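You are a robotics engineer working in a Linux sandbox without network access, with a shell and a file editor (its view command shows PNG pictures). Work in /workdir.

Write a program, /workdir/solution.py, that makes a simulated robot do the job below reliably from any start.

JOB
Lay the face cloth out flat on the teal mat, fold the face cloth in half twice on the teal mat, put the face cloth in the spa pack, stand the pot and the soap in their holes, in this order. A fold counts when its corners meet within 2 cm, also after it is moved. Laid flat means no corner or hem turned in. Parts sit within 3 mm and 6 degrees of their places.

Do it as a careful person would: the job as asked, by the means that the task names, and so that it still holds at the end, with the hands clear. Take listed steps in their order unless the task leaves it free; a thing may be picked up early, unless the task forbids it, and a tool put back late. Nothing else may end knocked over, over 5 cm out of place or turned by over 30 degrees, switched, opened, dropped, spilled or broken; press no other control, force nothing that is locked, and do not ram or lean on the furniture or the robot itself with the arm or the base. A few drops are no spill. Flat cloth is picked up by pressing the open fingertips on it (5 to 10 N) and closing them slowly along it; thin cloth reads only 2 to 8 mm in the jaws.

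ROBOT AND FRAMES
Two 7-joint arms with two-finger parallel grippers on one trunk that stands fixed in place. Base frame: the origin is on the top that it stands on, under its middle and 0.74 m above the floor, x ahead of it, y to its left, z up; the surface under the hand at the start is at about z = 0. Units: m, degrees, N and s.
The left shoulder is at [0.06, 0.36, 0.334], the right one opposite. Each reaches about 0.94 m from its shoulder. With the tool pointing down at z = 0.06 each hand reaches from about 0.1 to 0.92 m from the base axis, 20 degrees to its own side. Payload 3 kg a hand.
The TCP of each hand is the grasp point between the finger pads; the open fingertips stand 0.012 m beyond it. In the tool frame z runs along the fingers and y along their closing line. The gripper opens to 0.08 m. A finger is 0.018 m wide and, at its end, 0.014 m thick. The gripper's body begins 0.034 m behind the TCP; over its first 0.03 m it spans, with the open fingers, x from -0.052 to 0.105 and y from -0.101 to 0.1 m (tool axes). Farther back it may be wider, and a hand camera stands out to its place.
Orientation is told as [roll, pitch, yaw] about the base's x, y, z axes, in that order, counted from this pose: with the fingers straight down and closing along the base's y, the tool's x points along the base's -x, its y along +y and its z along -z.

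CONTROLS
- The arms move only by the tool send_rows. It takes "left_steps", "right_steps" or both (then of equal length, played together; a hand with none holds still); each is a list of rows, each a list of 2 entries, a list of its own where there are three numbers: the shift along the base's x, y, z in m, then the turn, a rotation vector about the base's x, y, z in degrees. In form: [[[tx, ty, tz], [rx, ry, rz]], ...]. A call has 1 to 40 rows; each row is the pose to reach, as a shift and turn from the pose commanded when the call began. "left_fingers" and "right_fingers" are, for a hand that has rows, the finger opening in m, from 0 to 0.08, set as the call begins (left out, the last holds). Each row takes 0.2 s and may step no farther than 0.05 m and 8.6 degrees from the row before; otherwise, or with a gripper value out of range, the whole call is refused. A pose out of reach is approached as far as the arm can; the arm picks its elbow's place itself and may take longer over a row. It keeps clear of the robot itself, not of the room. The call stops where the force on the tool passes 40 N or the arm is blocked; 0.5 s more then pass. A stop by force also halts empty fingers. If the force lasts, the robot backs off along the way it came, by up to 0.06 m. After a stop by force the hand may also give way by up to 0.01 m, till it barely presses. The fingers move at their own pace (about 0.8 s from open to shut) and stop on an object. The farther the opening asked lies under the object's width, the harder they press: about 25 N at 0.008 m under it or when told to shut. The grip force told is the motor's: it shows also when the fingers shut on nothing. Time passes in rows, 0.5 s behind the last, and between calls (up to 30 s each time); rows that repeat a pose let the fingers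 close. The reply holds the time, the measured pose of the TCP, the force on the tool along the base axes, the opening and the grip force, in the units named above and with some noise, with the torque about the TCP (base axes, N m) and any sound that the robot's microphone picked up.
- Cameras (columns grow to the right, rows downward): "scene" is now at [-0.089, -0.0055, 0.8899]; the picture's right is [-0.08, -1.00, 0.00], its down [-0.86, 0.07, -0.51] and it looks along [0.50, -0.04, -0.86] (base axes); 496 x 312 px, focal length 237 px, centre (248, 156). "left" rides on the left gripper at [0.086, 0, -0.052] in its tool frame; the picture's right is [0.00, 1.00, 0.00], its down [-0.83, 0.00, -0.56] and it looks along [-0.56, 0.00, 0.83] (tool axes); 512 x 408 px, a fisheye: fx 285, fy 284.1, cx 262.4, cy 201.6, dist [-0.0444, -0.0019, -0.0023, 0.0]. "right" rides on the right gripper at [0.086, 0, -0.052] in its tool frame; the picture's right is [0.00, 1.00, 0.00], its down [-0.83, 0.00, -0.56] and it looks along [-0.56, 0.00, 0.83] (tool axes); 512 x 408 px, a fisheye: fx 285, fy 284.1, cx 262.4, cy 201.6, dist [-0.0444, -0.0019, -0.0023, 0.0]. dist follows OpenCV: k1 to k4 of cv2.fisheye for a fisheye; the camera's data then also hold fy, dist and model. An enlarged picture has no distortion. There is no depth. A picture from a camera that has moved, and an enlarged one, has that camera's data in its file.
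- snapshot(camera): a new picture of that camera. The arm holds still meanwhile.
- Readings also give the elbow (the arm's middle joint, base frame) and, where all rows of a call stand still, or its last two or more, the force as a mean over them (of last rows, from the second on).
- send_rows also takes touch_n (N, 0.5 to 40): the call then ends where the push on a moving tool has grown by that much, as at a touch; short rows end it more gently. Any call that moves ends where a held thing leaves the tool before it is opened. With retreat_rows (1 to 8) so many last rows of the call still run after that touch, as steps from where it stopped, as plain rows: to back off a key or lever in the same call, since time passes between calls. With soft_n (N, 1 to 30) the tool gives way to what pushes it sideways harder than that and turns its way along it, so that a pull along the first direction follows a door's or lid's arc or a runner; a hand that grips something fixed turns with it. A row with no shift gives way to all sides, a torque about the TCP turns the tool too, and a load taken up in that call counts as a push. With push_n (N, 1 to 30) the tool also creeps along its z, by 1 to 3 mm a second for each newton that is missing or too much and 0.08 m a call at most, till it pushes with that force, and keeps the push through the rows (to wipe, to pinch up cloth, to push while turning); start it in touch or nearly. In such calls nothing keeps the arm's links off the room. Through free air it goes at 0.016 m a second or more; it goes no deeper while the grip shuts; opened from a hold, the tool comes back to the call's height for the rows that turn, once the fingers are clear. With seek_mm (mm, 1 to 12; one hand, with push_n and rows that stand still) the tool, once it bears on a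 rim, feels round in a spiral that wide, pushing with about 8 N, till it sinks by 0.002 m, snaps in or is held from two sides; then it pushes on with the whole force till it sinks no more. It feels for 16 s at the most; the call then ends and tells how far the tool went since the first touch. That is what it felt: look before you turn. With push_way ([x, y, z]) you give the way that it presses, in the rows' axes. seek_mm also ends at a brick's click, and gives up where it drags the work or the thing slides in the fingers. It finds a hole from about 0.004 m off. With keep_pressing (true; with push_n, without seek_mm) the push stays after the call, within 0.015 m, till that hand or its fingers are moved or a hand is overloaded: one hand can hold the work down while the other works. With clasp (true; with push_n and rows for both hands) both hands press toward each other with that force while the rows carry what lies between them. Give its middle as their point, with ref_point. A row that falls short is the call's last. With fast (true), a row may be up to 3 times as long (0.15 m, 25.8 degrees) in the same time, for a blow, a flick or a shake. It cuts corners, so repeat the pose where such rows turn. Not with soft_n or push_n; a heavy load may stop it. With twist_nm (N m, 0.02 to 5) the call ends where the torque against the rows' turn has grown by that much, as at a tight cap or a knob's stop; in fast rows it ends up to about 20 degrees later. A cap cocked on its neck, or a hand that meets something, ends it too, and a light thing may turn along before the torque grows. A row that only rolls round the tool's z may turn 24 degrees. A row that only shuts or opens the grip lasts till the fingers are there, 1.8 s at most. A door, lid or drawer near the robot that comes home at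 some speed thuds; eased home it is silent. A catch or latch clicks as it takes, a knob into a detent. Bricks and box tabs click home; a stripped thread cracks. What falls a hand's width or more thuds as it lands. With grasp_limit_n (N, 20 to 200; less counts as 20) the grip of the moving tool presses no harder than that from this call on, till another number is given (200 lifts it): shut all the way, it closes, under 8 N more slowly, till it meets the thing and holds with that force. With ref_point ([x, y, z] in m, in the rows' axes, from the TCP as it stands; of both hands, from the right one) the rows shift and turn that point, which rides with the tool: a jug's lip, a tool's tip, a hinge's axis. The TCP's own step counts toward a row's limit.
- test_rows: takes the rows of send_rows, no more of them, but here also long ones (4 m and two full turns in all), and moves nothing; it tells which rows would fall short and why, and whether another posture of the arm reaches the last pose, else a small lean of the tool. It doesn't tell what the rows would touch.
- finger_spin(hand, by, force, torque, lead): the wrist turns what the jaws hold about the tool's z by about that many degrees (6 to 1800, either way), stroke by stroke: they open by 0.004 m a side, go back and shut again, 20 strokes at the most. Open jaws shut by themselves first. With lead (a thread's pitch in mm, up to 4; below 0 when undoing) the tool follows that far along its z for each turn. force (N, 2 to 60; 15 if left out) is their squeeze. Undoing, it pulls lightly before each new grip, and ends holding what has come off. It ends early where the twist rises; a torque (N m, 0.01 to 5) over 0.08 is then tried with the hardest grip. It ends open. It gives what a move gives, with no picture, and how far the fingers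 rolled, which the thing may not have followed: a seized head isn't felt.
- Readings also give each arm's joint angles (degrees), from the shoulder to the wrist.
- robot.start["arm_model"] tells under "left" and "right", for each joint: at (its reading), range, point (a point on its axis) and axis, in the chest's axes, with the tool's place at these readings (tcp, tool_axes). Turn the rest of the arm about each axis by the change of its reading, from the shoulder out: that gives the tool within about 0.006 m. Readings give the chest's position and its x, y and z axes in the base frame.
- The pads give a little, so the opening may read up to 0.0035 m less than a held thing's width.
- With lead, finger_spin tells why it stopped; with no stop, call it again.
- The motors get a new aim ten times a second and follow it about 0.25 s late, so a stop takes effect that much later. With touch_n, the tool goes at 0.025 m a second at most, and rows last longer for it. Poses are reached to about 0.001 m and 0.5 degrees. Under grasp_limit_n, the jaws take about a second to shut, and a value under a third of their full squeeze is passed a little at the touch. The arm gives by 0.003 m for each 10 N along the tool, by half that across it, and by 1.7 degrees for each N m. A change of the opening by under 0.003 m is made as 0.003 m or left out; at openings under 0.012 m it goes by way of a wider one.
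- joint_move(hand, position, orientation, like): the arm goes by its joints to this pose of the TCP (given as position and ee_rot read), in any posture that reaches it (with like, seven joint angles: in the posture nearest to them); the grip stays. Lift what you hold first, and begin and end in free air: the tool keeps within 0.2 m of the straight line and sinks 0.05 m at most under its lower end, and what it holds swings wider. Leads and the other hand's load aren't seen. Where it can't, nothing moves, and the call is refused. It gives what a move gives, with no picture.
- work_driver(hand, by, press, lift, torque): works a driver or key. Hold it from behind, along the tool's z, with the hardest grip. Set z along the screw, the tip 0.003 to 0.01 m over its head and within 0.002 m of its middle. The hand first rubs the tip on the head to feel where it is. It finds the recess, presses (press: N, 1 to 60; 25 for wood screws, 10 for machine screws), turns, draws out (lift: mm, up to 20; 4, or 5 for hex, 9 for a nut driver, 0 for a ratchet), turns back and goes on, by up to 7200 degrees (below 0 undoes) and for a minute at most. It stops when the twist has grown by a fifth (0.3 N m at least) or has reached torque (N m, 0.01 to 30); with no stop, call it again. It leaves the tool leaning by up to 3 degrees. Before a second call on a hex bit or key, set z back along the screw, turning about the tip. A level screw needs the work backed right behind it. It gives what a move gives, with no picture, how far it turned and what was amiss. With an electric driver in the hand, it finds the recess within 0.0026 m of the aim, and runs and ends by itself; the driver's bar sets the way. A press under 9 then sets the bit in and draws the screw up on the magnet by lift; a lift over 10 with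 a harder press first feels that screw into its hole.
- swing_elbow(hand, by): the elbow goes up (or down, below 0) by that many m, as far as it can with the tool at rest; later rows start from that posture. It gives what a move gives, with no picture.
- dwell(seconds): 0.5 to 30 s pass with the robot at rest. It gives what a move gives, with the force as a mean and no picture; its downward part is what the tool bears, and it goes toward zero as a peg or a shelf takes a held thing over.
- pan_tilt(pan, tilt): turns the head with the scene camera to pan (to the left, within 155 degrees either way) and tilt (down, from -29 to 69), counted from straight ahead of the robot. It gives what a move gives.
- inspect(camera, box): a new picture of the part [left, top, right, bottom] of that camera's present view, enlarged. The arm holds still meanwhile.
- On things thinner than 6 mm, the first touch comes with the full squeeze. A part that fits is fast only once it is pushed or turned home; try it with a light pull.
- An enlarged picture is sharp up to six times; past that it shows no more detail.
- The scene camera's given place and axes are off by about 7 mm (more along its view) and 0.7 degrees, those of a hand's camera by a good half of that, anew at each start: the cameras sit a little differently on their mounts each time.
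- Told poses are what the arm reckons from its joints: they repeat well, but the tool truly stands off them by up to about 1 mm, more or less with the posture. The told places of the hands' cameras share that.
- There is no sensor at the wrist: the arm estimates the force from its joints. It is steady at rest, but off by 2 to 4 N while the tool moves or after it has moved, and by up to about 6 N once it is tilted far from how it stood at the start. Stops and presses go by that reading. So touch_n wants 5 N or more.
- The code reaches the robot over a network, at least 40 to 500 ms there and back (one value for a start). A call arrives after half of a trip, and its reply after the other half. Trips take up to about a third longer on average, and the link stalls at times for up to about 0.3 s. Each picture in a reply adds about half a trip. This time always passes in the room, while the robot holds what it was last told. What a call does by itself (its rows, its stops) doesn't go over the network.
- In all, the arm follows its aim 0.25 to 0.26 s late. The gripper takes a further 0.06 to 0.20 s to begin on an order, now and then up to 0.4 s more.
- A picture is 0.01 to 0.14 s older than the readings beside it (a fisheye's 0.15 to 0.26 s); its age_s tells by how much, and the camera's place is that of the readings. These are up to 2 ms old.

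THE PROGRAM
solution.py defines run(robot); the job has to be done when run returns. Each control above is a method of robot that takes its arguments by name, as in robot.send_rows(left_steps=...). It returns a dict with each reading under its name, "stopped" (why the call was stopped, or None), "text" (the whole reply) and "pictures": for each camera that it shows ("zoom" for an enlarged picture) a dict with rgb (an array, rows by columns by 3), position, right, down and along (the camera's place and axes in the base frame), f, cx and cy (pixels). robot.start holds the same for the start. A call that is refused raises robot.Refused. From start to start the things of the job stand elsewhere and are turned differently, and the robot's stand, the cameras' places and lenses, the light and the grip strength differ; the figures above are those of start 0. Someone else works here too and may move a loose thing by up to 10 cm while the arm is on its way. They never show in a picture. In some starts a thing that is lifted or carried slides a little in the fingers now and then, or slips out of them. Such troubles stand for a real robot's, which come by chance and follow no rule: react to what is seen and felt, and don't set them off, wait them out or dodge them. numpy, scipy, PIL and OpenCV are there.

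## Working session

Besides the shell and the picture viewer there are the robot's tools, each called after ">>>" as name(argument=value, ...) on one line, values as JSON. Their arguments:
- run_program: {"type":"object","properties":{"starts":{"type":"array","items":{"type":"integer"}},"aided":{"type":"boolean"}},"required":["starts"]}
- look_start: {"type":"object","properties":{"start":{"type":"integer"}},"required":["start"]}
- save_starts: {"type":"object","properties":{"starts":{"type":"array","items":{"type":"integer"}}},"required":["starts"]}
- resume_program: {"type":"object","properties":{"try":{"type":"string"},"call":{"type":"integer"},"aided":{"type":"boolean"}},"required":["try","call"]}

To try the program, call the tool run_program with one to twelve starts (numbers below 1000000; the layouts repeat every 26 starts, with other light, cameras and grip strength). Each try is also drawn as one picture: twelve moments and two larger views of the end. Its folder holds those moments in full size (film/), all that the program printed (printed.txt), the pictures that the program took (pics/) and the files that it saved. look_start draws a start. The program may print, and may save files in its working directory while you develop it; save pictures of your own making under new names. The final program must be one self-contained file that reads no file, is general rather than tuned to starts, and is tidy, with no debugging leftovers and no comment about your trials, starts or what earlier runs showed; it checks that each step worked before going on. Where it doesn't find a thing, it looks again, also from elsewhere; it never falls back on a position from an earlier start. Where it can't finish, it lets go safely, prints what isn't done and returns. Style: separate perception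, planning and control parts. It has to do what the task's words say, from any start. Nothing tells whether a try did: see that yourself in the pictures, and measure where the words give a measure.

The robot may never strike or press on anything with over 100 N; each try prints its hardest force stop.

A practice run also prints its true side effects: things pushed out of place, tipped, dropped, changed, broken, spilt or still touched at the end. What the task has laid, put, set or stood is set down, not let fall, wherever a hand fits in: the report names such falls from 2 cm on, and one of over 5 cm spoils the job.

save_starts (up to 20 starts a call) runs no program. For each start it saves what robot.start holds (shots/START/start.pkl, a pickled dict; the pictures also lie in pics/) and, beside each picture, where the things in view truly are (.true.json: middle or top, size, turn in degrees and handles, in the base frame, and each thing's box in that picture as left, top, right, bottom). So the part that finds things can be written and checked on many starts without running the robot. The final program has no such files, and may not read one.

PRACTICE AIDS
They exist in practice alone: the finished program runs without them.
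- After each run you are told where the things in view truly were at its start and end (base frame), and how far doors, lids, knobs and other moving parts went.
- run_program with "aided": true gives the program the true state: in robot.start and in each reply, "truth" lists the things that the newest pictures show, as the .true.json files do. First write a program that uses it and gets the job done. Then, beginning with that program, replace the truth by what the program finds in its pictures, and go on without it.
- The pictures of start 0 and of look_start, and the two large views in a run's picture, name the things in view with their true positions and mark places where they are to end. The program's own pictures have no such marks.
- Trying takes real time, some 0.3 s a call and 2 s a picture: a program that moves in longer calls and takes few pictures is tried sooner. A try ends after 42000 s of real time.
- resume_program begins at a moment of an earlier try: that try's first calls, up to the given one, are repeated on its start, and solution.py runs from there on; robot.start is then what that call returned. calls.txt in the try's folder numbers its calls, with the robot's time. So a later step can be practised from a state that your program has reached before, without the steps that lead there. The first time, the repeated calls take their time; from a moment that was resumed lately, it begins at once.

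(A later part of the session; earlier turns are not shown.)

```bash
cd /workdir; cat src/parts/a_head.py; cat src/parts/f_job.py
```

```text
"""Lay the face cloth flat, fold it twice, put it in the spa pack, then stand the pot and the soap in it."""
import itertools
from contextlib import suppress
from dataclasses import dataclass, field, replace
from functools import cached_property

import cv2
import numpy as np
from scipy.ndimage import gaussian_filter1d, gaussian_gradient_magnitude, map_coordinates, maximum_filter1d
from scipy.optimize import differential_evolution, least_squares
from scipy.spatial.transform import Rotation

# Sizes of the things, in metres. The first of two lengths runs along the thing's heading.
MAT = 0.39
CLOTH = 0.30
LAYER = 0.006
TRAY, TRAY_RIM = (0.19, 0.21), 0.04
PACK, PACK_RIM = (0.286, 0.212), 0.035
BAY, BAY_FLOOR = (-0.038, 0.0), 0.004
INSERT_TOP, HOLE_FLOOR = 0.022, 0.008
LID = 0.009
FOLD_TOLERANCE = 0.02

HANDS = ('left', 'right')
SHOULDER = {'left': np.array([0.06, 0.36]), 'right': np.array([0.06, -0.36])}
WORKSPACE = ((0.12, 0.74), (-0.62, 0.72))


class Setback(Exception):
    """A step did not come off."""


# ======================================================================================
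# Plane geometry
# ======================================================================================

def unit(degrees):
    return np.array([np.cos(np.radians(degrees)), np.sin(np.radians(degrees))])


def heading(vector):
    return float(np.degrees(np.arctan2(vector[1], vector[0])))


def length(vector):
    return float(np.linalg.norm(vector))


def direction(vector):
    return np.asarray(vector, float) / max(length(vector), 1e-9)


def left_of(vector):
    return np.array([-vector[1], vector[0]])


def nearest_turn(angle, target, period=360):
    """The angle, changed by whole periods to lie nearest to the target."""
    return target + (angle - target + period / 2) % period - period / 2


def raised(points, z):
    points = np.asarray(points, float)
    return np.concatenate([points, np.broadcast_to(z, points.shape[:-1])[..., None]], -1)


@dataclass(frozen=True)
class Frame:
    """Where a thing stands, how it is turned, and the height of its foot."""
    centre: np.ndarray
    yaw: float = 0.0
    z: float = 0.0

    @property
    def axes(self):
        return np.array([unit(self.yaw), unit(self.yaw + 90)])

    def world(self, local):
        return self.centre + np.asarray(local, float) @ self.axes

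    def local(self, world):
        return (np.asarray(world, float) - self.centre) @ self.axes.T

    def covers(self, point, size):
        return bool((np.abs(self.local(point)) < np.asarray(size) / 2).all())


def outermost(points, degrees):
    return points[np.argmax(points @ unit(degrees))]


def clearance(point, obstacles):
    return float(np.linalg.norm(obstacles - point, axis=1).min())


def box_corners(size):
    return np.array([(1, 1), (-1, 1), (-1, -1), (1, -1)]) * np.asarray(size) / 2


def box_outline(size, at=(0, 0), margin=0.003, step=0.003):
    """Points along the sides of a rectangle, and their outward normals."""
    points, normals = [], []
    corners = box_corners(size) + at
    for a, b in zip(corners, np.roll(corners, -1, 0)):
        along = np.arange(margin, length(b - a) - margin + 1e-9, step)
        points += [a + direction(b - a) * s for s in along]
        normals += [-left_of(direction(b - a))] * len(along)
    return np.array(points), np.array(normals)


def round_outline(diameter, at=(0, 0)):
    normals = np.array([unit(angle) for angle in range(0, 360, 6)])
    return normals * diameter / 2 + at, normals


def enclosing_box(points):
    """The smallest rectangle round the points, as a frame along its longer side, and its size."""
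    centre, size, angle = cv2.minAreaRect(np.asarray(points, np.float32) * 1000)
    if size[0] < size[1]:
        size, angle = size[::-1], angle + 90
    return Frame(np.array(centre) / 1000, angle), np.array(size) / 1000


@dataclass(frozen=True)
class Part:
    """A thing that is to stand in a hole of the pack. The jaw line, from the pack's heading, has room there."""
    name: str
    colour: str
    size: tuple
    height: float
    hole: tuple
    hole_size: tuple
    jaw_line: float

    @property
    def is_round(self):
        return self.size[0] == self.size[1]

    def outline(self):
        return round_outline(self.size[0]) if self.is_round else box_outline(self.size, step=0.002)

    def surface(self, step=0.004):
        """Evenly spread points all over the part, told from its middle, and their normals."""
        ring, outward = (each[::2] for each in self.outline())
        face = Grid.around(np.zeros(2), 12.5 * step, step).xy.reshape(-1, 2)
        face = face[(face @ outward.T < (ring * outward).sum(1)).all(1)]
        levels = np.linspace(step - self.height, self.height - step, round(self.height / step)) / 2
        points = [raised(ring, z) for z in levels] + [raised(face, sign * self.height / 2) for sign in (1, -1)]
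        normals = [raised(outward, 0)] * len(levels) + [raised(0 * face, sign) for sign in (1, -1)]
        return np.vstack(points), np.vstack(normals)

    def hole_outline(self):
        if self.is_round:
            return round_outline(self.hole_size[0], self.hole)
        return box_outline(self.hole_size, self.hole, step=0.002)


POT = Part('pot', 'blue', (0.035, 0.035), 0.032, (0.1033, -0.0516), (0.039, 0.039), 90)
SOAP = Part('soap', 'yellow', (0.033, 0.085), 0.027, (0.1033, 0.036), (0.037, 0.089), 0)



# ======================================================================================
# The job
# ======================================================================================

class ClothWork:
    """Takes the cloth from its tray to the pack."""
    LAYS = 30
    GAP_LIMITS = (0.0185,) * 2 + (0.019,) * 3 + (0.0195,) * 7 + (FOLD_TOLERANCE,) * 3 + (np.inf,) * 2

    def __init__(self, arms, lookout):
        self.arms, self.lookout = arms, lookout
        self.chance = np.random.default_rng(0)
        self.site = self.tray = self.pack = None
        self.tray_moved, self.tray_pushed = np.zeros(2), False
        self.last_held = []

    def choose_site(self):
        """A place near the mat's middle that leaves the fingers room beside the pack."""
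        (x, y), self.pack = self.lookout.mat.centre, self.lookout.pack()
        beside_pack = self.pack.world(box_corners(PACK))[:, 1].min() - 0.195
        self.site = np.array([x, np.clip(beside_pack, y - 0.02, y + 0.01)])

    def see_tray(self):
        """Find the tray and note how far the last push took it; gives the cloth's outline if it is in there."""
        before = self.tray
        self.tray, cloth = self.lookout.tray()
        if self.tray_pushed:
            self.tray_moved += self.tray.centre - before.centre
        self.tray_pushed = False
        return cloth

    def shove_tray(self, wanted, tolerance):
        """Move the tray till the shift that is still wanted is small; gives the cloth's outline if it is in there."""
        cloth = self.see_tray()
        for _ in range(3):
            shift = wanted()
            if length(shift) < tolerance:
                break
            path = shove_path(self.tray, shift)
            self.arms.visit('left', at_height(path[0], 0.065)['left'], 0.08)
            if not self.arms.feel_down(['left'], path[0]['left'][2]):
                self.tray_pushed = True
                self.lookout.last_seen['tray'] = replace(self.tray, centre=self.tray.centre + shift)
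                with suppress(Setback):
                    self.arms.move(path, 0.02)
            cloth = self.see_tray()
        return cloth

    def clear_tray(self):
        return self.shove_tray(lambda: clearing_shift(self.tray, self.site), 0.011)

    def restore_tray(self):
        if length(self.tray_moved) > 0.025:
            self.shove_tray(lambda: -self.tray_moved, 0.025)
        if length(self.tray_moved) > 0.045:
            raise Setback('the tray is not back in its place')

    def set_down(self):
        """Lay whatever the hands still hold of the cloth on the mat."""
        holding = [hand for hand in HANDS if self.arms.holds(hand)]
        if holding:
            hand, other = holding[0], HANDS[holding[0] == 'left']
            with suppress(Setback):
                self.arms.stay([other], 1, 0.05)
                self.arms.park([other])
            with suppress(Setback):
                self.drape(hand)

    def drape(self, hand):
        *lift, lay = draping_path(hand, self.arms.pose(hand), self.site)
        try:
            self.arms.carry(lift)
            self.arms.move([lay], 0.035)
        finally:
            self.let_go([hand])

    def let_go(self, hands, opening=0.05):
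        self.arms.stay(hands, 1, opening)
        self.last_held = [self.arms.pose(hand)[:2] for hand in hands]

    def stretch(self, widest):
        """Draw the hands apart till the cloth between them is taut; gives the gap to keep."""
        left, right = self.arms.where(HANDS).values()
        self.arms.move([abreast((left + right)[:2] / 2, widest, left[2])], 0.005, touch_n=6)
        return length((self.arms.pose('left') - self.arms.pose('right'))[:2]) - 0.004

    def lay(self, way, gap, inset, release):
        start, *path = laying_path(self.site, way, gap, inset, release)
        self.arms.carry([start])
        self.arms.move(path, 0.035)
        self.let_go(HANDS)

    def take_near_corner(self, near, far, opening):
        """The left hand takes the cloth's corner in the tray's near left angle, if it can reach it."""
        arms, tray = self.arms, self.tray
        arms.park(['right'])
        route = arms.first_in_reach(arms.route({'left': pose(near, 0.02, tray.yaw + turn, pitch)})
                                    for turn, pitch in ((-90, 0), (90, 0), (-90, 20), (90, -15)))
        if route is None:
            arms.park(['left'])
            return
        arms.travel(at_height(route[-1], 0.12), opening)
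        outline = cloth_in_tray(arms.look('left'), tray)
        if outline is None or length(tray_grip(tray, outline, 1) - near) > 0.025:
            raise Setback('the cloth has moved')
        arms.pinch(route[-1], opening, inward=tray.centre)
        pulls = [[at_height(route[-1], 0.07), {'left': pose(aside_of(near, far), 0.10, tray.yaw - turn)}]
                 for turn in (110, 150, 190, 250)]
        arms.carry(arms.first_in_reach(pulls) or pulls[0], 0.03)

    def take_far_corner(self, far, opening):
        arms, tray = self.arms, self.tray
        arms.travel({'right': pose(far - tray.axes[1] * 0.03, 0.16, tray.yaw + 90)}, opening)
        outline = cloth_in_tray(arms.look('right'), tray)
        if outline and length(tray_grip(tray, outline, -1) - far) < 0.04:
            far = tray_grip(tray, outline, -1)
        arms.pinch({'right': pose(far, 0, tray.yaw + 90)}, opening, inward=tray.centre)
        arms.carry([at_height(arms.where(['right']), 0.10)], 0.03)

    def lay_from_tray(self):
        """Take the two corners at the tray's left side, one after the other, and lay the cloth out."""
        outline = self.clear_tray()
        if outline is None:
            raise Setback('the cloth is not in the tray')
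        near, far = tray_grip(self.tray, outline, 1), tray_grip(self.tray, outline, -1)
        self.take_near_corner(near, far, 0.036)
        self.take_far_corner(far, 0.04)
        if not self.arms.holds('left'):
            self.set_down()
            return
        left, right = (each[:2] for each in self.arms.where(HANDS).values())
        middle, gap, line = (left + right) / 2, length(left - right), nearest_turn(heading(left - right), 150)
        self.arms.carry([abreast(middle + (0.03, 0.04), gap, 0.22, line - 15),
                         abreast(middle + (0.05, 0.08), gap, 0.34, max(90, line - 35)),
                         abreast(self.site - X * 0.14, gap, 0.34)])
        self.lay(1, self.stretch(0.29), 0.04, 0.065)

    def walls(self):
        return np.vstack([self.tray.world(box_outline(TRAY)[0]), self.pack.world(box_outline(PACK)[0])])

    def lay_again(self, outline, attempt, opening=0.036):
        """Take the cloth by what looks like a hem and lay it anew; failing that, draw it out by one corner."""
        arms = self.arms
        options = holds(outline, opening, self.walls(), self.last_held, lambda: self.chance.uniform(0, 0.3 * attempt))
        for hold in itertools.islice(options, 4 if outline.size[0] > 0.2 else 0):
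            if arms.can_follow(arms.route(at_height(hold.waypoint, 0.02)) + lifting_path(hold, self.site)):
                self.last_held = [hold.left, hold.right]
                arms.pinch(hold.waypoint, opening, inward=outline.box.centre)
                hold = replace(hold, left=arms.pose('left')[:2], right=arms.pose('right')[:2])
                arms.carry(lifting_path(hold, self.site))
                gap = length(hold.left - hold.right) if hold.is_hem else self.stretch(0.31)
                self.lay(hold.laying_way, gap, 0.003 + opening / 2, 0.05)
                return
        self.draw_out(outline)

    def draw_out(self, outline, opening=0.036):
        for spot, jaw_line in loose_spots(outline, opening, self.walls(), lambda: self.chance.uniform(0, 0.15)):
            hand = 'left' if spot[1] > self.site[1] - 0.12 else 'right'
            grip = {hand: pose(spot, 0.02, natural_yaw(hand, spot, heading(jaw_line) - 90, 180))}
            self.arms.make_way_for([hand])
            if self.arms.can_follow(self.arms.route(grip)):
                self.arms.pinch(grip, opening, inward=outline.box.centre)
                self.drape(hand)
                return
        raise Setback('the cloth lies out of reach')

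    def lies_on_site(self, corners):
        frame = square_frame(corners)
        return abs(frame.yaw) < 20 and all(self.lookout.mat.covers(corner, (MAT, MAT)) for corner in corners)

    def flatten(self, outline):
        """Lay the cloth out till it is seen to lie flat on the mat; gives its outline and corners."""
        areas = []
        for attempt in itertools.count():
            corners = outline and flat_corners(outline, 0.004 * (attempt > 3))
            if corners is not None and self.lies_on_site(corners):
                return outline, corners
            if attempt == self.LAYS:
                raise Setback('the cloth does not lie flat')
            areas.append(outline.area / CLOTH ** 2 if outline else 0)
            try:
                if outline is None or self.tray is None or self.tray.covers(outline.box.centre, TRAY):
                    self.lay_from_tray()
                elif has_stalled(areas):
                    areas.clear()
                    self.draw_out(outline)
                else:
                    self.lay_again(outline, attempt)
            except Setback:
                self.set_down()
            outline = self.lookout.cloth(self.site)[0]

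    def fold_once(self, outline, corners, frame):
        """Fold the flat cloth in half; gives the frame in which the strip should then lie."""
        grip, lift, lay = first_fold(outline, corners, frame, self.site)
        strip = Frame(self.site, 180 * round(frame.yaw / 180))
        self.arms.pinch(grip, 0.04)
        self.arms.carry(lift, 0.03)
        self.arms.move(lay, 0.025)
        self.let_go(HANDS)
        self.arms.shift(HANDS, raised(-0.05 * strip.axes[0], 0.002))
        return strip

    def fold_twice(self, place, side):
        """Check the first fold and make the second; gives the frame in which the square should then lie."""
        for opening in (0.052, 0.06):
            strip = self.lookout.strip(place)
            check_strip(strip)
            self.arms.park(['right'])
            grip, path = second_fold(strip, side, opening)
            try:
                self.arms.pinch(grip, opening, 10, least=0.0068)
            except Setback:
                continue
            self.arms.move(path, 0.02)
            self.let_go(['left'], opening + 0.018)
            return Frame(strip.frame.world((0, -side * 0.085)), strip.frame.yaw)
        raise Setback('the fingers do not catch both layers of the strip')

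    def smooth(self, square, side):
        above, down, along, up = smoothing_path(square, side)
        self.arms.visit('left', above['left'], 0.04)
        self.arms.move([down], 0.012)
        self.arms.move([along], 0.005)
        self.arms.move([up])

    def settle(self, place, side, limit):
        """Stroke the square smooth where its top has curled back; gives its frame and the gap between its corners."""
        for strokes_left in (2, 1, 0):
            square = self.lookout.square(place)
            check_square(square)
            gap = np.inf if square.is_curled() else self.lookout.corners(square, -side).gap_on_mat()
            if gap < 0.03 or not strokes_left:
                break
            self.smooth(square, side)
            place = square.frame
        if gap > limit:
            raise Setback('the corners do not meet after the second fold')
        return square.frame, gap

    def stow(self, place, side):
        """Take the square into the pack; gives the frame in which it should then lie."""
        self.pack = self.lookout.pack()
        bay = bay_frame(self.pack)
        grip, peel = stowing_grip(self.lookout.square(place), side)
        over, *draw = stowing_path(bay, side)
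        self.arms.pinch(grip, 0.08, 12, least=0.012)
        self.arms.carry([*peel, over], 0.035)
        self.arms.move(draw, 0.015)
        self.arms.unpinch('left', 0.06, -0.012 * bay.axes[0])
        return Frame(bay.centre, bay.yaw + side * 90, BAY_FLOOR)

    def check_stowed(self, place, side, limit):
        """The square must lie in the bay and still be folded; gives the gap between its corners."""
        self.pack = self.lookout.pack()
        square = self.lookout.square(place)
        check_square(square)
        check_in_bay(square, self.pack)
        gap = self.lookout.corners(square, -side).gap_in_pack()
        if gap > limit:
            raise Setback('the corners do not meet in the pack')
        return gap

    def carry_out(self):
        """Flatten, fold, fold and stow; whatever comes out badly sends the cloth back to the first step.

        The first rounds leave a margin for errors of sight, and the last ones keep the folds as they come.
        """
        self.choose_site()
        trouble = None
        for limit in self.GAP_LIMITS:
            outline, corners = self.flatten(trouble and self.lookout.cloth(self.site)[0])
            frame, side = folding_order(outline, corners)
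            try:
                place = self.fold_twice(self.fold_once(outline, corners, frame), side)
                place, gap = self.settle(place, side, limit)
                gap = max(gap, self.check_stowed(self.stow(place, side), side, limit))
            except Setback as setback:
                trouble = setback
                self.set_down()
                continue
            if gap > FOLD_TOLERANCE:
                print('Not done: the cloth is in the pack, but its corners are not seen to meet within 2 cm')
            return
        raise trouble


class PartWork:
    """Stands the pot or the soap in its hole."""
    TRIES = 14

    def __init__(self, arms, lookout, part):
        self.arms, self.lookout, self.part = arms, lookout, part
        self.pack = None
        self.misses = 0

    def is_in(self, hand):
        return self.arms.holds(hand) and self.arms.width(hand) > self.part.height - 0.005

    def note_at(self, hand):
        self.lookout.last_seen[self.part.name] = Frame(self.arms.pose(hand)[:2])

    def walls(self):
        return self.pack.world(box_outline(PACK)[0])

    def obstacles(self):
        points = [self.walls()]
        if self.part is POT:
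            with suppress(Setback):
                points.append(self.lookout.part(SOAP).world(SOAP.outline()[0]))
        return np.vstack(points)

    def can_lift_from(self, hand, path):
        self.arms.make_way_for([hand])
        return self.arms.can_follow([*self.arms.route(path[0]), *path[1:], at_least(path[-1], SAFE_HEIGHT)])

    def choose_grasp(self, frame, obstacles, opening):
        """A hand and its yaw for the upright part, if any is in reach."""
        liked = seating_yaw(self.pack, self.part)
        return next(((hand, yaw) for hand in HANDS
                     for yaw in grasping_yaws(hand, self.part, frame, obstacles, opening, liked)
                     if self.can_lift_from(hand, grasping_path(hand, frame, yaw))), None)

    def choose_righting(self, lie):
        """The best grip that is in reach, if there is any; after a miss, the next one."""
        options = rightings(lie, self.walls())
        skip = self.misses % max(len(options), 1)
        return next(((hand, righting) for hand in HANDS for righting in options[skip:] + options[:skip]
                     if self.can_lift_from(hand, solo(hand, righting.grip))), None)

    def grasp(self, hand, narrowest, widest):
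        self.arms.stay([hand], 3, 0, grasp_limit_n=20)
        if not narrowest < self.arms.width(hand) < widest:
            self.let_go(hand, max(widest - self.arms.width(hand), 0.008))
            raise Setback(f'the fingers missed the {self.part.name}')

    def pick(self, hand, frame, yaw, opening):
        """Grasp the part; gives how it is seen to sit in the fingers."""
        arms, part = self.arms, self.part
        arms.travel(grasping_path(hand, frame, yaw)[0])
        frame, share = fit_part([arms.look(hand)], part, frame)
        if not part.is_round:
            yaw = nearest_turn(frame.yaw - 90, yaw, 180)
        arms.move(grasping_path(hand, frame, yaw)[1:2], opening=opening)
        again, share_again = fit_part([arms.look(hand)], part, frame)
        if min(share, share_again) < 0.45 or length(again.centre - frame.centre) > 0.006:
            raise Setback(f'the {part.name} has moved')
        arms.feel_down([hand], frame.z + GRIP_HEIGHT)
        if arms.pose(hand)[2] > frame.z + GRIP_HEIGHT + 0.005:
            raise Setback(f'the fingers do not fit round the {part.name}')
        self.grasp(hand, part.size[0] - 0.004, part.size[0] + 0.004)
        return self.lookout.held(hand, part)

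    def sink(self):
        """Lower the part till it bears on something; gives how far it then stands above the hole's floor."""
        seated = HOLE_FLOOR + GRIP_HEIGHT
        self.arms.feel_down(['left'], seated - 0.002)
        return self.arms.pose('left')[2] - seated

    def rub_in(self):
        """Press the part down and move it to and fro along the jaws, so that an end on the rim slips off."""
        here = self.arms.pose('left')
        self.arms.send(solo('left', *[here + (*unit(here[3]) * shift, 0, 0, 0, 0)
                                      for shift in (0, 0.002, 0.004, 0.002, -0.001, -0.004, -0.002, 0)]), push_n=6)

    def insert(self, grasped):
        arms, part = self.arms, self.part
        here, yaw = arms.pose('left'), seating_yaw(self.pack, part)
        places = way_to_hole(self.pack, part, here[:2])
        arms.carry(carrying_path('left', places, here[3], yaw), 0.03)
        held = self.lookout.held('left', part)
        slide = 0.0 if held is None or grasped is None else held[0] - grasped[0]
        goal = places[-1] - unit(yaw) * slide * (abs(slide) > 0.0025)
        arms.move(solo('left', pose(goal, 0.06, yaw)), 0.01)
        proud = self.sink()
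        if proud > 0.009:
            arms.stay(['left'], 3, push_n=8, seek_mm=5)
            proud = self.sink()
        if proud > 0.003:
            self.rub_in()
            proud = self.sink()
        if proud > 0.009:
            raise Setback(f'the {part.name} does not go into its hole')
        self.let_go('left')

    def let_go(self, hand, widen=0.008):
        self.note_at(hand)
        self.arms.stay([hand], 3, min(self.arms.width(hand) + widen, 0.08))
        self.arms.rise([hand], 0.04)

    def set_on_mat(self, hand, righting=None):
        """Set the held part down where the left hand takes it with ease, righting it if it was taken askew."""
        arms = self.arms
        here, handy = arms.pose(hand), self.lookout.mat.world((-0.08, 0.08))
        places, yaw = [here[:2], handy], heading(handy - SHOULDER[hand])
        if self.pack.covers(here[:2], PACK):
            places[1:] = way_to_hole(self.pack, self.part, handy)[-2::-1]
        grip_height = righting.grip_height if righting else lambda pitch: GRIP_HEIGHT
        try:
            arms.carry(carrying_path(hand, places, here[3], yaw, grip_height(0)), 0.03)
            if righting:
                turns = [righting.turning_path(hand, handy, inward) for inward in (-35, -70, 0)]
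                arms.carry(arms.first_in_reach(turns) or turns[0][:1], 0.02)
        finally:
            if self.is_in(hand):
                arms.feel_down([hand], grip_height(arms.pose(hand)[4]) - 0.005)
            self.let_go(hand, 0.012)

    def stand_up(self, hand, righting):
        """Take the part as it lies and stand it on the mat; tells whether the fingers had room to take it."""
        arms = self.arms
        self.misses += 1
        arms.travel(at_height({hand: righting.grip}, righting.lie.top[2] + 0.024), righting.opening)
        if arms.feel_down([hand], righting.grip[2]):
            arms.rise([hand], 0.002)
        righting = replace(righting, grip=arms.pose(hand))
        if not righting.bites:
            return False
        self.grasp(hand, self.part.height - 0.005, righting.opening - 0.002)
        self.misses = 0
        self.set_on_mat(hand, righting)
        return True

    def nudge(self, lie):
        arms, path = self.arms, nudging_path(lie, self.pack, self.walls())
        arms.visit('left', path[0] + (0, 0, 0.03, 0, 0, 0), 0)
        if arms.feel_down(['left'], path[0][2] - 0.015):
            level = [at_height(waypoint, arms.pose('left')[2]) for waypoint in solo('left', *path)]
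            arms.send(level, push_n=7, push_way=[0, 0, -1])
        arms.rise(['left'], 0.04)
        self.note_at('left')

    def is_seated(self):
        """Whether the part is seen at its hole and its top is felt to be as low as it belongs."""
        arms, part, pack = self.arms, self.part, self.pack
        hole, yaw = pack.world(part.hole), seating_yaw(pack, part)
        frame, share = fit_part([self.lookout.close_up(hole, yaw)], part, Frame(hole, pack.yaw, HOLE_FLOOR))
        if share < 0.4 or length(frame.centre - hole) > 0.008:
            return False
        top = HOLE_FLOOR + part.height + FINGERTIP
        arms.move(solo('left', pose(hole, top + 0.025, yaw)), opening=0)
        touched = arms.feel_down(['left'], top - 0.004)
        felt = arms.pose('left')[2]
        arms.rise(['left'], 0.04)
        return touched and felt < top + 0.003

    def bring_home(self):
        """Take the part from where it stands on the table; tells whether it sits in its hole afterwards."""
        part = self.part
        obstacles, frame = self.obstacles(), self.lookout.part(part)
        self.pack = self.lookout.hole(self.pack, part)
        opening = part.size[0] + 0.018
        choice = self.choose_grasp(frame, obstacles, opening)
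        if choice is None:
            self.nudge(Lie.upright(part, frame))
            return False
        hand, yaw = choice
        grasped = self.pick(hand, frame, yaw, opening)
        if hand == 'right':
            self.set_on_mat(hand)
            return False
        self.insert(grasped)
        return self.is_seated()

    def try_again(self):
        """See how the part has come to lie and go on from there; tells whether it sits in its hole afterwards."""
        lie = self.lookout.lie(self.part)
        is_upright = lie.tilt < 20
        if is_upright and length(lie.centre - self.pack.world(self.part.hole)) < 0.008 and self.is_seated():
            return True
        has_room = not self.pack.covers(lie.centre, np.array(PACK) + 0.10)
        if is_upright and has_room and lie.middle[2] < self.part.height / 2 + 0.009:
            return self.bring_home()
        choice = self.choose_righting(lie)
        if choice is None or not self.stand_up(*choice):
            self.nudge(lie)
        return False

    def recover(self):
        """Set down what is still held, note where a lost part fell, and ease the arm's posture."""
        for hand in HANDS:
            if self.is_in(hand):
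                with suppress(Setback):
                    self.set_on_mat(hand)
            elif self.arms.shut[hand] and self.arms.pose(hand)[2] < SAFE_HEIGHT:
                self.note_at(hand)
        with suppress(Setback):
            self.arms.unwind('left')

    def carry_out(self):
        trouble = None
        for attempt in [self.bring_home] + [self.try_again] * self.TRIES:
            try:
                self.pack = self.lookout.pack()
                if attempt():
                    return
            except Setback as setback:
                trouble = setback
                self.recover()
        raise trouble or Setback(f'the {self.part.name} does not sit in its hole')


def work_through(*steps):
    """Do the steps in their order; where one fails, stop and tell what is left undone."""
    for index, (name, step) in enumerate(steps):
        try:
            step()
        except Exception as trouble:
            print(f'Not done: {name} ({trouble})', *(f'Not done: {later}' for later, _ in steps[index + 1:]), sep='\n')
            return


def run(robot):
    arms = Arms(robot)
    lookout = Lookout(arms)
    cloth = ClothWork(arms, lookout)
    work_through(('find the mat', lookout.survey),
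                 ('lay out, fold and stow the cloth', cloth.carry_out),
                 ('stand the pot in its hole', PartWork(arms, lookout, POT).carry_out),
                 ('stand the soap in its hole', PartWork(arms, lookout, SOAP).carry_out))
    work_through(('put the tray back', cloth.restore_tray))
    work_through(('take the hands clear', arms.park))
```

```bash
cd /workdir; cat src/parts/e_arms.py
```

```text
# ======================================================================================
# Control
# ======================================================================================

class Arms:
    """The robot, led by paths."""

    def __init__(self, robot):
        self.robot, self.state = robot, dict(robot.start)
        self.cameras = {name: Camera() for name in ('scene', *HANDS)}
        self.at_rest = True
        self.shut = dict.fromkeys(HANDS, False)

    def call(self, control, **arguments):
        try:
            reply = getattr(self.robot, control)(**arguments)
        except self.robot.Refused as refusal:
            raise Setback(f'{control} was refused: {refusal}') from refusal
        self.state.update(reply)
        return reply

    def pose(self, hand):
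        position, (roll, pitch, yaw) = np.array(self.state[f'{hand}_position']), self.state[f'{hand}_ee_rot']
        return np.array([*position, natural_yaw(hand, position[:2], yaw), pitch, roll])

    def where(self, hands):
        return {hand: self.pose(hand) for hand in hands}

    def width(self, hand):
        return self.state[f'{hand}_width']

    def holds(self, hand):
        return self.shut[hand] and self.width(hand) > 0.0018

    def look(self, camera):
        """A picture, taken once the arms have come to rest."""
        if not self.at_rest:
            self.call('dwell', seconds=0.5)
            self.at_rest = True
        picture = self.call('snapshot', camera=camera)['pictures'][camera]
        return View(picture, self.cameras[camera], orientation(self.pose(camera)) if camera in HANDS else None)

    def enlarge(self, hand, view, points):
        """A sharper picture of the part of the hand's present view that shows the points."""
        pixels = np.clip(view.project(points), 0, np.array(view.rgb.shape[1::-1]) - 1).astype(int)
        box = [*pixels.min(0).tolist(), *pixels.max(0).tolist()]
        return View(self.call('inspect', camera=hand, box=box)['pictures']['zoom'], view.camera, view.wrist)

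    def fill_in(self, path, step, turn):
        path = [{hand: np.array([*each[:3], natural_yaw(hand, each[:2], each[3]), *each[4:]])
                 for hand, each in waypoint.items()} for waypoint in path]
        return interpolate([self.where(path[0]), *path], step, turn)

    def can_follow(self, path):
        rows = as_rows(self.fill_in(path, 0.15, 40)[:40], self.where(path[0]))
        return 'fall short' not in self.call('test_rows', **rows)['text']

    def first_in_reach(self, paths):
        return next(filter(self.can_follow, paths), None)

    def send(self, waypoints, opening=None, **options):
        """One call's worth of waypoints; tells whether the call ended early, at a touch that was asked for."""
        rows = as_rows(waypoints, self.where(waypoints[0]))
        fingers = {} if opening is None else {f'{hand}_fingers': float(opening) for hand in waypoints[0]}
        self.at_rest = False
        reason = self.call('send_rows', **rows, **fingers, **options)['stopped']
        if opening is not None:
            self.shut.update(dict.fromkeys(waypoints[0], opening == 0))
        if reason and ('left the tool' in reason or not {'touch_n', 'seek_mm'} & set(options)):
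            raise Setback(reason)
        return bool(reason)

    def move(self, path, step=0.04, opening=None, **options):
        """Follow the path, closely where it ends near the table; tells whether a touch ended the move."""
        waypoints = self.fill_in(path, step, 8)
        for first in range(0, len(waypoints), 40):
            batch = waypoints[first:first + 40]
            if self.send(batch, None if first else opening, **options):
                return True
            for hand, goal in batch[-1].items():
                if length((self.pose(hand) - goal)[:3]) > (0.012 if goal[2] < 0.14 else 0.04):
                    raise Setback('a pose is out of reach')
        return False

    def stay(self, hands, rows=1, opening=None, **options):
        return self.send([self.where(hands)] * rows, opening, **options)

    def route(self, goal):
        return [at_least(self.where(goal), SAFE_HEIGHT), at_least(goal, SAFE_HEIGHT), goal]

    def carry(self, path, step=0.04):
        """Follow the path with something in every hand that moves."""
        self.move(path, step)
        if not all(map(self.holds, path[0])):
            raise Setback('the fingers lost their hold')

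    def unwind(self, hand):
        """Park the hand with the arm in a posture like its first one."""
        with suppress(Setback):
            self.move([at_least(self.where([hand]), 0.2)])
        x, y, z, yaw, pitch, roll = PARKED[hand].tolist()
        self.at_rest = False
        self.call('joint_move', hand=hand, position=[x, y, z], orientation=[roll, pitch, yaw],
                  like=list(self.robot.start[f'{hand}_joint angles']))

    def travel(self, goal, opening=None):
        """Go there by way of a safe height; an arm that gets stuck sets out again from a better posture."""
        try:
            self.move(self.route(goal), 0.045, opening)
        except Setback:
            for hand in goal:
                self.unwind(hand)
            self.move(self.route(goal), 0.045, opening)

    def park(self, hands=HANDS):
        away = {hand: PARKED[hand] for hand in hands if length((self.pose(hand) - PARKED[hand])[:3]) > 0.02}
        if away:
            self.travel(away)

    def make_way_for(self, hands):
        self.park([hand for hand in HANDS if hand not in hands])

    def visit(self, hand, goal, opening=None):
        """One hand goes there, with the other one out of its way."""
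        self.make_way_for([hand])
        self.travel({hand: goal}, opening)

    def feel_down(self, hands, floor):
        """Go straight down till the hands touch something or reach the floor; tells whether they touched."""
        return self.move([at_height(self.where(hands), floor)], 0.01, touch_n=6)

    def shift(self, hands, by, step=0.02, opening=None):
        self.move([{hand: each + (*by, 0, 0, 0) for hand, each in self.where(hands).items()}], step, opening)

    def rise(self, hands, by):
        self.shift(hands, (0, 0, by))

    def gather(self, hands, push):
        """Press the open fingertips on the cloth below and close them along it."""
        self.feel_down(hands, FINGERTIP + 0.003)
        for _ in range(4):
            before = self.where(hands)
            self.stay(hands, 3, push_n=push)
            if all(before[hand][2] - self.pose(hand)[2] < 0.004 for hand in hands):
                break
        if any(self.pose(hand)[2] > FINGERTIP + 0.031 for hand in hands):
            raise Setback('something hard is under the fingers')
        self.stay(hands, 1, 0, push_n=push)
        stalled = [hand for hand in hands if self.state[f'{hand}_grip_force'] < 12]
        if stalled:
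            self.rise(stalled, 0.002)
            self.stay(stalled, 2, 0)

    def pinch(self, grip, opening, push=8, least=0.0025, inward=None):
        """Pinch up that much cloth. Given a point to move towards, a hand that misses tries again, wider."""
        self.travel(at_height(grip, 0.065), opening)
        hands = list(grip)
        for retries in range(0 if inward is None else 2, -1, -1):
            self.gather(hands, push)
            hands = [hand for hand in hands if self.width(hand) < least]
            if not hands:
                return
            self.stay(hands, 1, opening)
            self.rise(hands, 0.025)
            if retries:
                opening += 0.012
                self.move([{hand: each + (*direction(inward - each[:2]) * 0.011, 0, 0, 0, 0)
                            for hand, each in self.where(hands).items()}], opening=opening)
        self.stay(list(grip), 1, opening)
        raise Setback('the fingers caught too little of the cloth')

    def unpinch(self, hand, opening, shift, push=7):
        """Press the held cloth down and spread it again with the opening fingers, moving on by the shift."""
        self.stay([hand], 1, push_n=push)
        here = self.pose(hand)
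        self.send(solo(hand, *[here + (*shift * share, 0, 0, 0, 0) for share in (0, 0.33, 0.67, 1, 1)]), opening, push_n=push)
        self.rise([hand], 0.04)


class Lookout:
    """Takes the cameras to where they can find and measure things."""

    def __init__(self, arms):
        self.arms = arms
        self.mat = None
        self.last_seen = {}

    def view_from(self, hand, goal):
        """A view from that pose, or from as near to it as the arm gets."""
        with suppress(Setback):
            self.arms.visit(hand, within_reach(hand, goal))
        return self.arms.look(hand)

    def wide_views(self):
        """Views of the table from one place after another."""
        yield self.arms.look('scene')
        self.arms.park()
        yield self.arms.look('scene')
        for hand, places in (('left', ((0.42, 0.30), (0.52, 0.50), (0.50, 0.0))), ('right', ((0.42, -0.33),))):
            for place in places:
                yield self.view_from(hand, overhead(np.array(place), 0.33, 0))

    def locate(self, name, spot, measure):
        """Measure the thing where it was last seen, else wherever a wide view spots it."""
        for guess in itertools.chain([self.last_seen.get(name)], map(spot, self.wide_views())):
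            found = None if guess is None else measure(guess)
            if found is not None:
                self.last_seen[name] = found
                return found
        raise Setback(f'the {name} is nowhere to be seen')

    def above(self, point, z=0.25, beyond=0.0):
        """A view from above the point, or from beyond it, so that the fingers hide less of what lies there."""
        hand, yaw = ('left', 0) if point[1] > self.mat.centre[1] - 0.15 else ('right', 90)
        return self.view_from(hand, overhead(point + unit(yaw) * beyond, z, yaw))

    def both_above(self, point, yaw=90, pitch=0):
        with suppress(Setback):
            self.arms.travel({hand: pose(point + Y * side * 0.145, 0.29, -side * yaw, pitch)
                              for hand, side in zip(HANDS, (1, -1))})
        return [self.arms.look(hand) for hand in HANDS]

    def survey(self):
        """Find the mat, and by its edges how the hands' cameras sit."""
        def measure(mat):
            views = self.both_above(mat.centre + X * 0.06, 0, 15)
            views += self.both_above(mat.centre, 90) + self.both_above(mat.centre, 170)
            return calibrate(views, mat)

        self.mat = self.locate('mat', find_mat, measure)

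    @staticmethod
    def home_in(guess, look, spot):
        """Look at the guess till what is spotted lies there; gives its frame, or None, and the last view."""
        for _ in range(3):
            view = look(guess.centre)
            found = spot(view, guess.centre)
            if found is None or length(found.centre - guess.centre) < 0.04:
                return found, view
            guess = found
        return None, view

    def pack(self):
        def measure(guess):
            pack, view = self.home_in(guess, self.above, lambda view, _: find_pack(view))
            return pack and fit_pack(view, pack)

        return self.locate('pack', find_pack, measure)

    def tray(self):
        """The tray's frame, and the cloth's outline if it lies in there. From afar, the cloth marks the tray."""
        cloth = None

        def spot(view):
            outline = find_cloth([view], TRAY_RIM / 2)
            return outline and outline.box

        def measure(guess):
            nonlocal cloth
            tray, view = self.home_in(guess, self.above, find_tray)
            cloth = tray and cloth_in_tray(view, tray)
            return tray

        return self.locate('tray', spot, measure), cloth

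    def cloth(self, near):
        """The cloth's outline, and the views that it comes from."""
        def sightings():
            views = self.both_above(near)
            seen = find_cloth(views, LAYER)
            if seen and length(seen.box.centre - near) < 0.15:
                yield seen, views
            for seen in filter(None, (find_cloth([view], 3 * LAYER) for view in self.wide_views())):
                yield seen, [self.above(seen.box.centre, 0.3, 0.06)]

        for seen, views in sightings():
            outline = find_cloth(views, LAYER - 0.001, Grid.around(seen.box.centre, 0.26, 0.001))
            if outline:
                return outline, views
        raise Setback('the cloth is nowhere to be seen')

    def strip(self, guess):
        """The cloth folded once."""
        outline, views = self.cloth(guess.centre)
        return Stack.seen(views, replace(guess, centre=outline.box.centre), 2)

    def square(self, guess):
        """The cloth folded twice, from straight above."""
        for _ in range(3):
            self.arms.visit('left', overhead(guess.centre + X * 0.01, 0.19, -170, 20))
            square = Stack.seen([self.arms.look('left')], guess, 4)
            if length(square.frame.centre - guess.centre) < 0.04:
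                return square
            guess = square.frame
        raise Setback('the folded cloth is not where it was left')

    def corners(self, square, side):
        """The square's corners on that side, seen from above and then from outside."""
        frame, tip, outward, views = square.frame, square.tip(side), np.array([1, side]), []
        hand, yaw = ('left', -90) if frame.world(tip)[1] > -0.06 else ('right', 90)
        patch = raised(frame.world(tip - outward * 0.02 + box_corners((0.08, 0.08))), square.top / 2)
        for lean in ((0, 0), (0.06, 0.06), (0.085, -0.02), (-0.02, 0.085)):
            self.arms.visit(hand, overhead(frame.world(tip + outward * (np.array(lean) - 0.005)), 0.15, yaw, 20))
            views.append(self.arms.enlarge(hand, self.arms.look(hand), patch))
        return Corners(square, side, views)

    def close_up(self, point, yaw):
        self.arms.visit('left', overhead(point, SAFE_HEIGHT, yaw))
        return self.arms.look('left')

    def hole(self, pack, part):
        """The pack's frame as it best tells the part's hole."""
        view = self.close_up(pack.world(part.hole), seating_yaw(pack, part))
        return fit_hole(view, pack, part) or pack

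    def from_beside(self, point, offset, z):
        """A view of the point from that far beyond it and to its left, as the arm reaches out."""
        frames = {hand: Frame(point, heading(point - SHOULDER[hand])) for hand in HANDS}
        hand = 'left' if length(frames['left'].world(offset) - SHOULDER['left']) > 0.19 else 'right'
        return self.view_from(hand, overhead(frames[hand].world(offset), z, frames[hand].yaw))

    def part(self, part):
        """Where the part stands upright on the table."""
        def spot(view, _=None):
            return spot_part(view, part, part.height)

        def measure(guess):
            guess, view = self.home_in(guess, lambda point: self.from_beside(point, (0, -0.06), 0.15), spot)
            if guess is None:
                return None
            frame, share = fit_part([view, self.from_beside(guess.centre, (0, 0.06), 0.15)], part, guess, lift=True)
            return replace(frame, z=0.0) if share > 0.45 else None

        return self.locate(part.name, spot, measure)

    def lie(self, part):
        """How the part lies, from three slanting views."""
        def look(point):
            return [self.from_beside(point, offset, 0.11) for offset in ((0, 0.11), (-0.08, 0), (0, -0.11))]

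        def spot(views, _):
            spots = [frame.centre for frame in (spot_part(view, part, part.height) for view in views) if frame]
            return Frame(np.median(spots, 0)) if spots else None

        def measure(guess):
            guess, views = self.home_in(guess, look, spot)
            return guess and fit_lie(views, part, guess.centre)

        return self.locate(part.name, lambda view: spot_part(view, part, part.height), measure)

    def held(self, hand, part):
        """Where the part sits in the hand, from the grasp point, along and across the jaws."""
        x, y, z, yaw = self.arms.pose(hand)[:4]
        jaws = Frame(np.array([x, y]), yaw)
        frame, share = fit_part([self.arms.look(hand)], part, Frame(jaws.centre, yaw + 90, z - GRIP_HEIGHT), True)
        return jaws.local(frame.centre) if share > 0.5 else None
```

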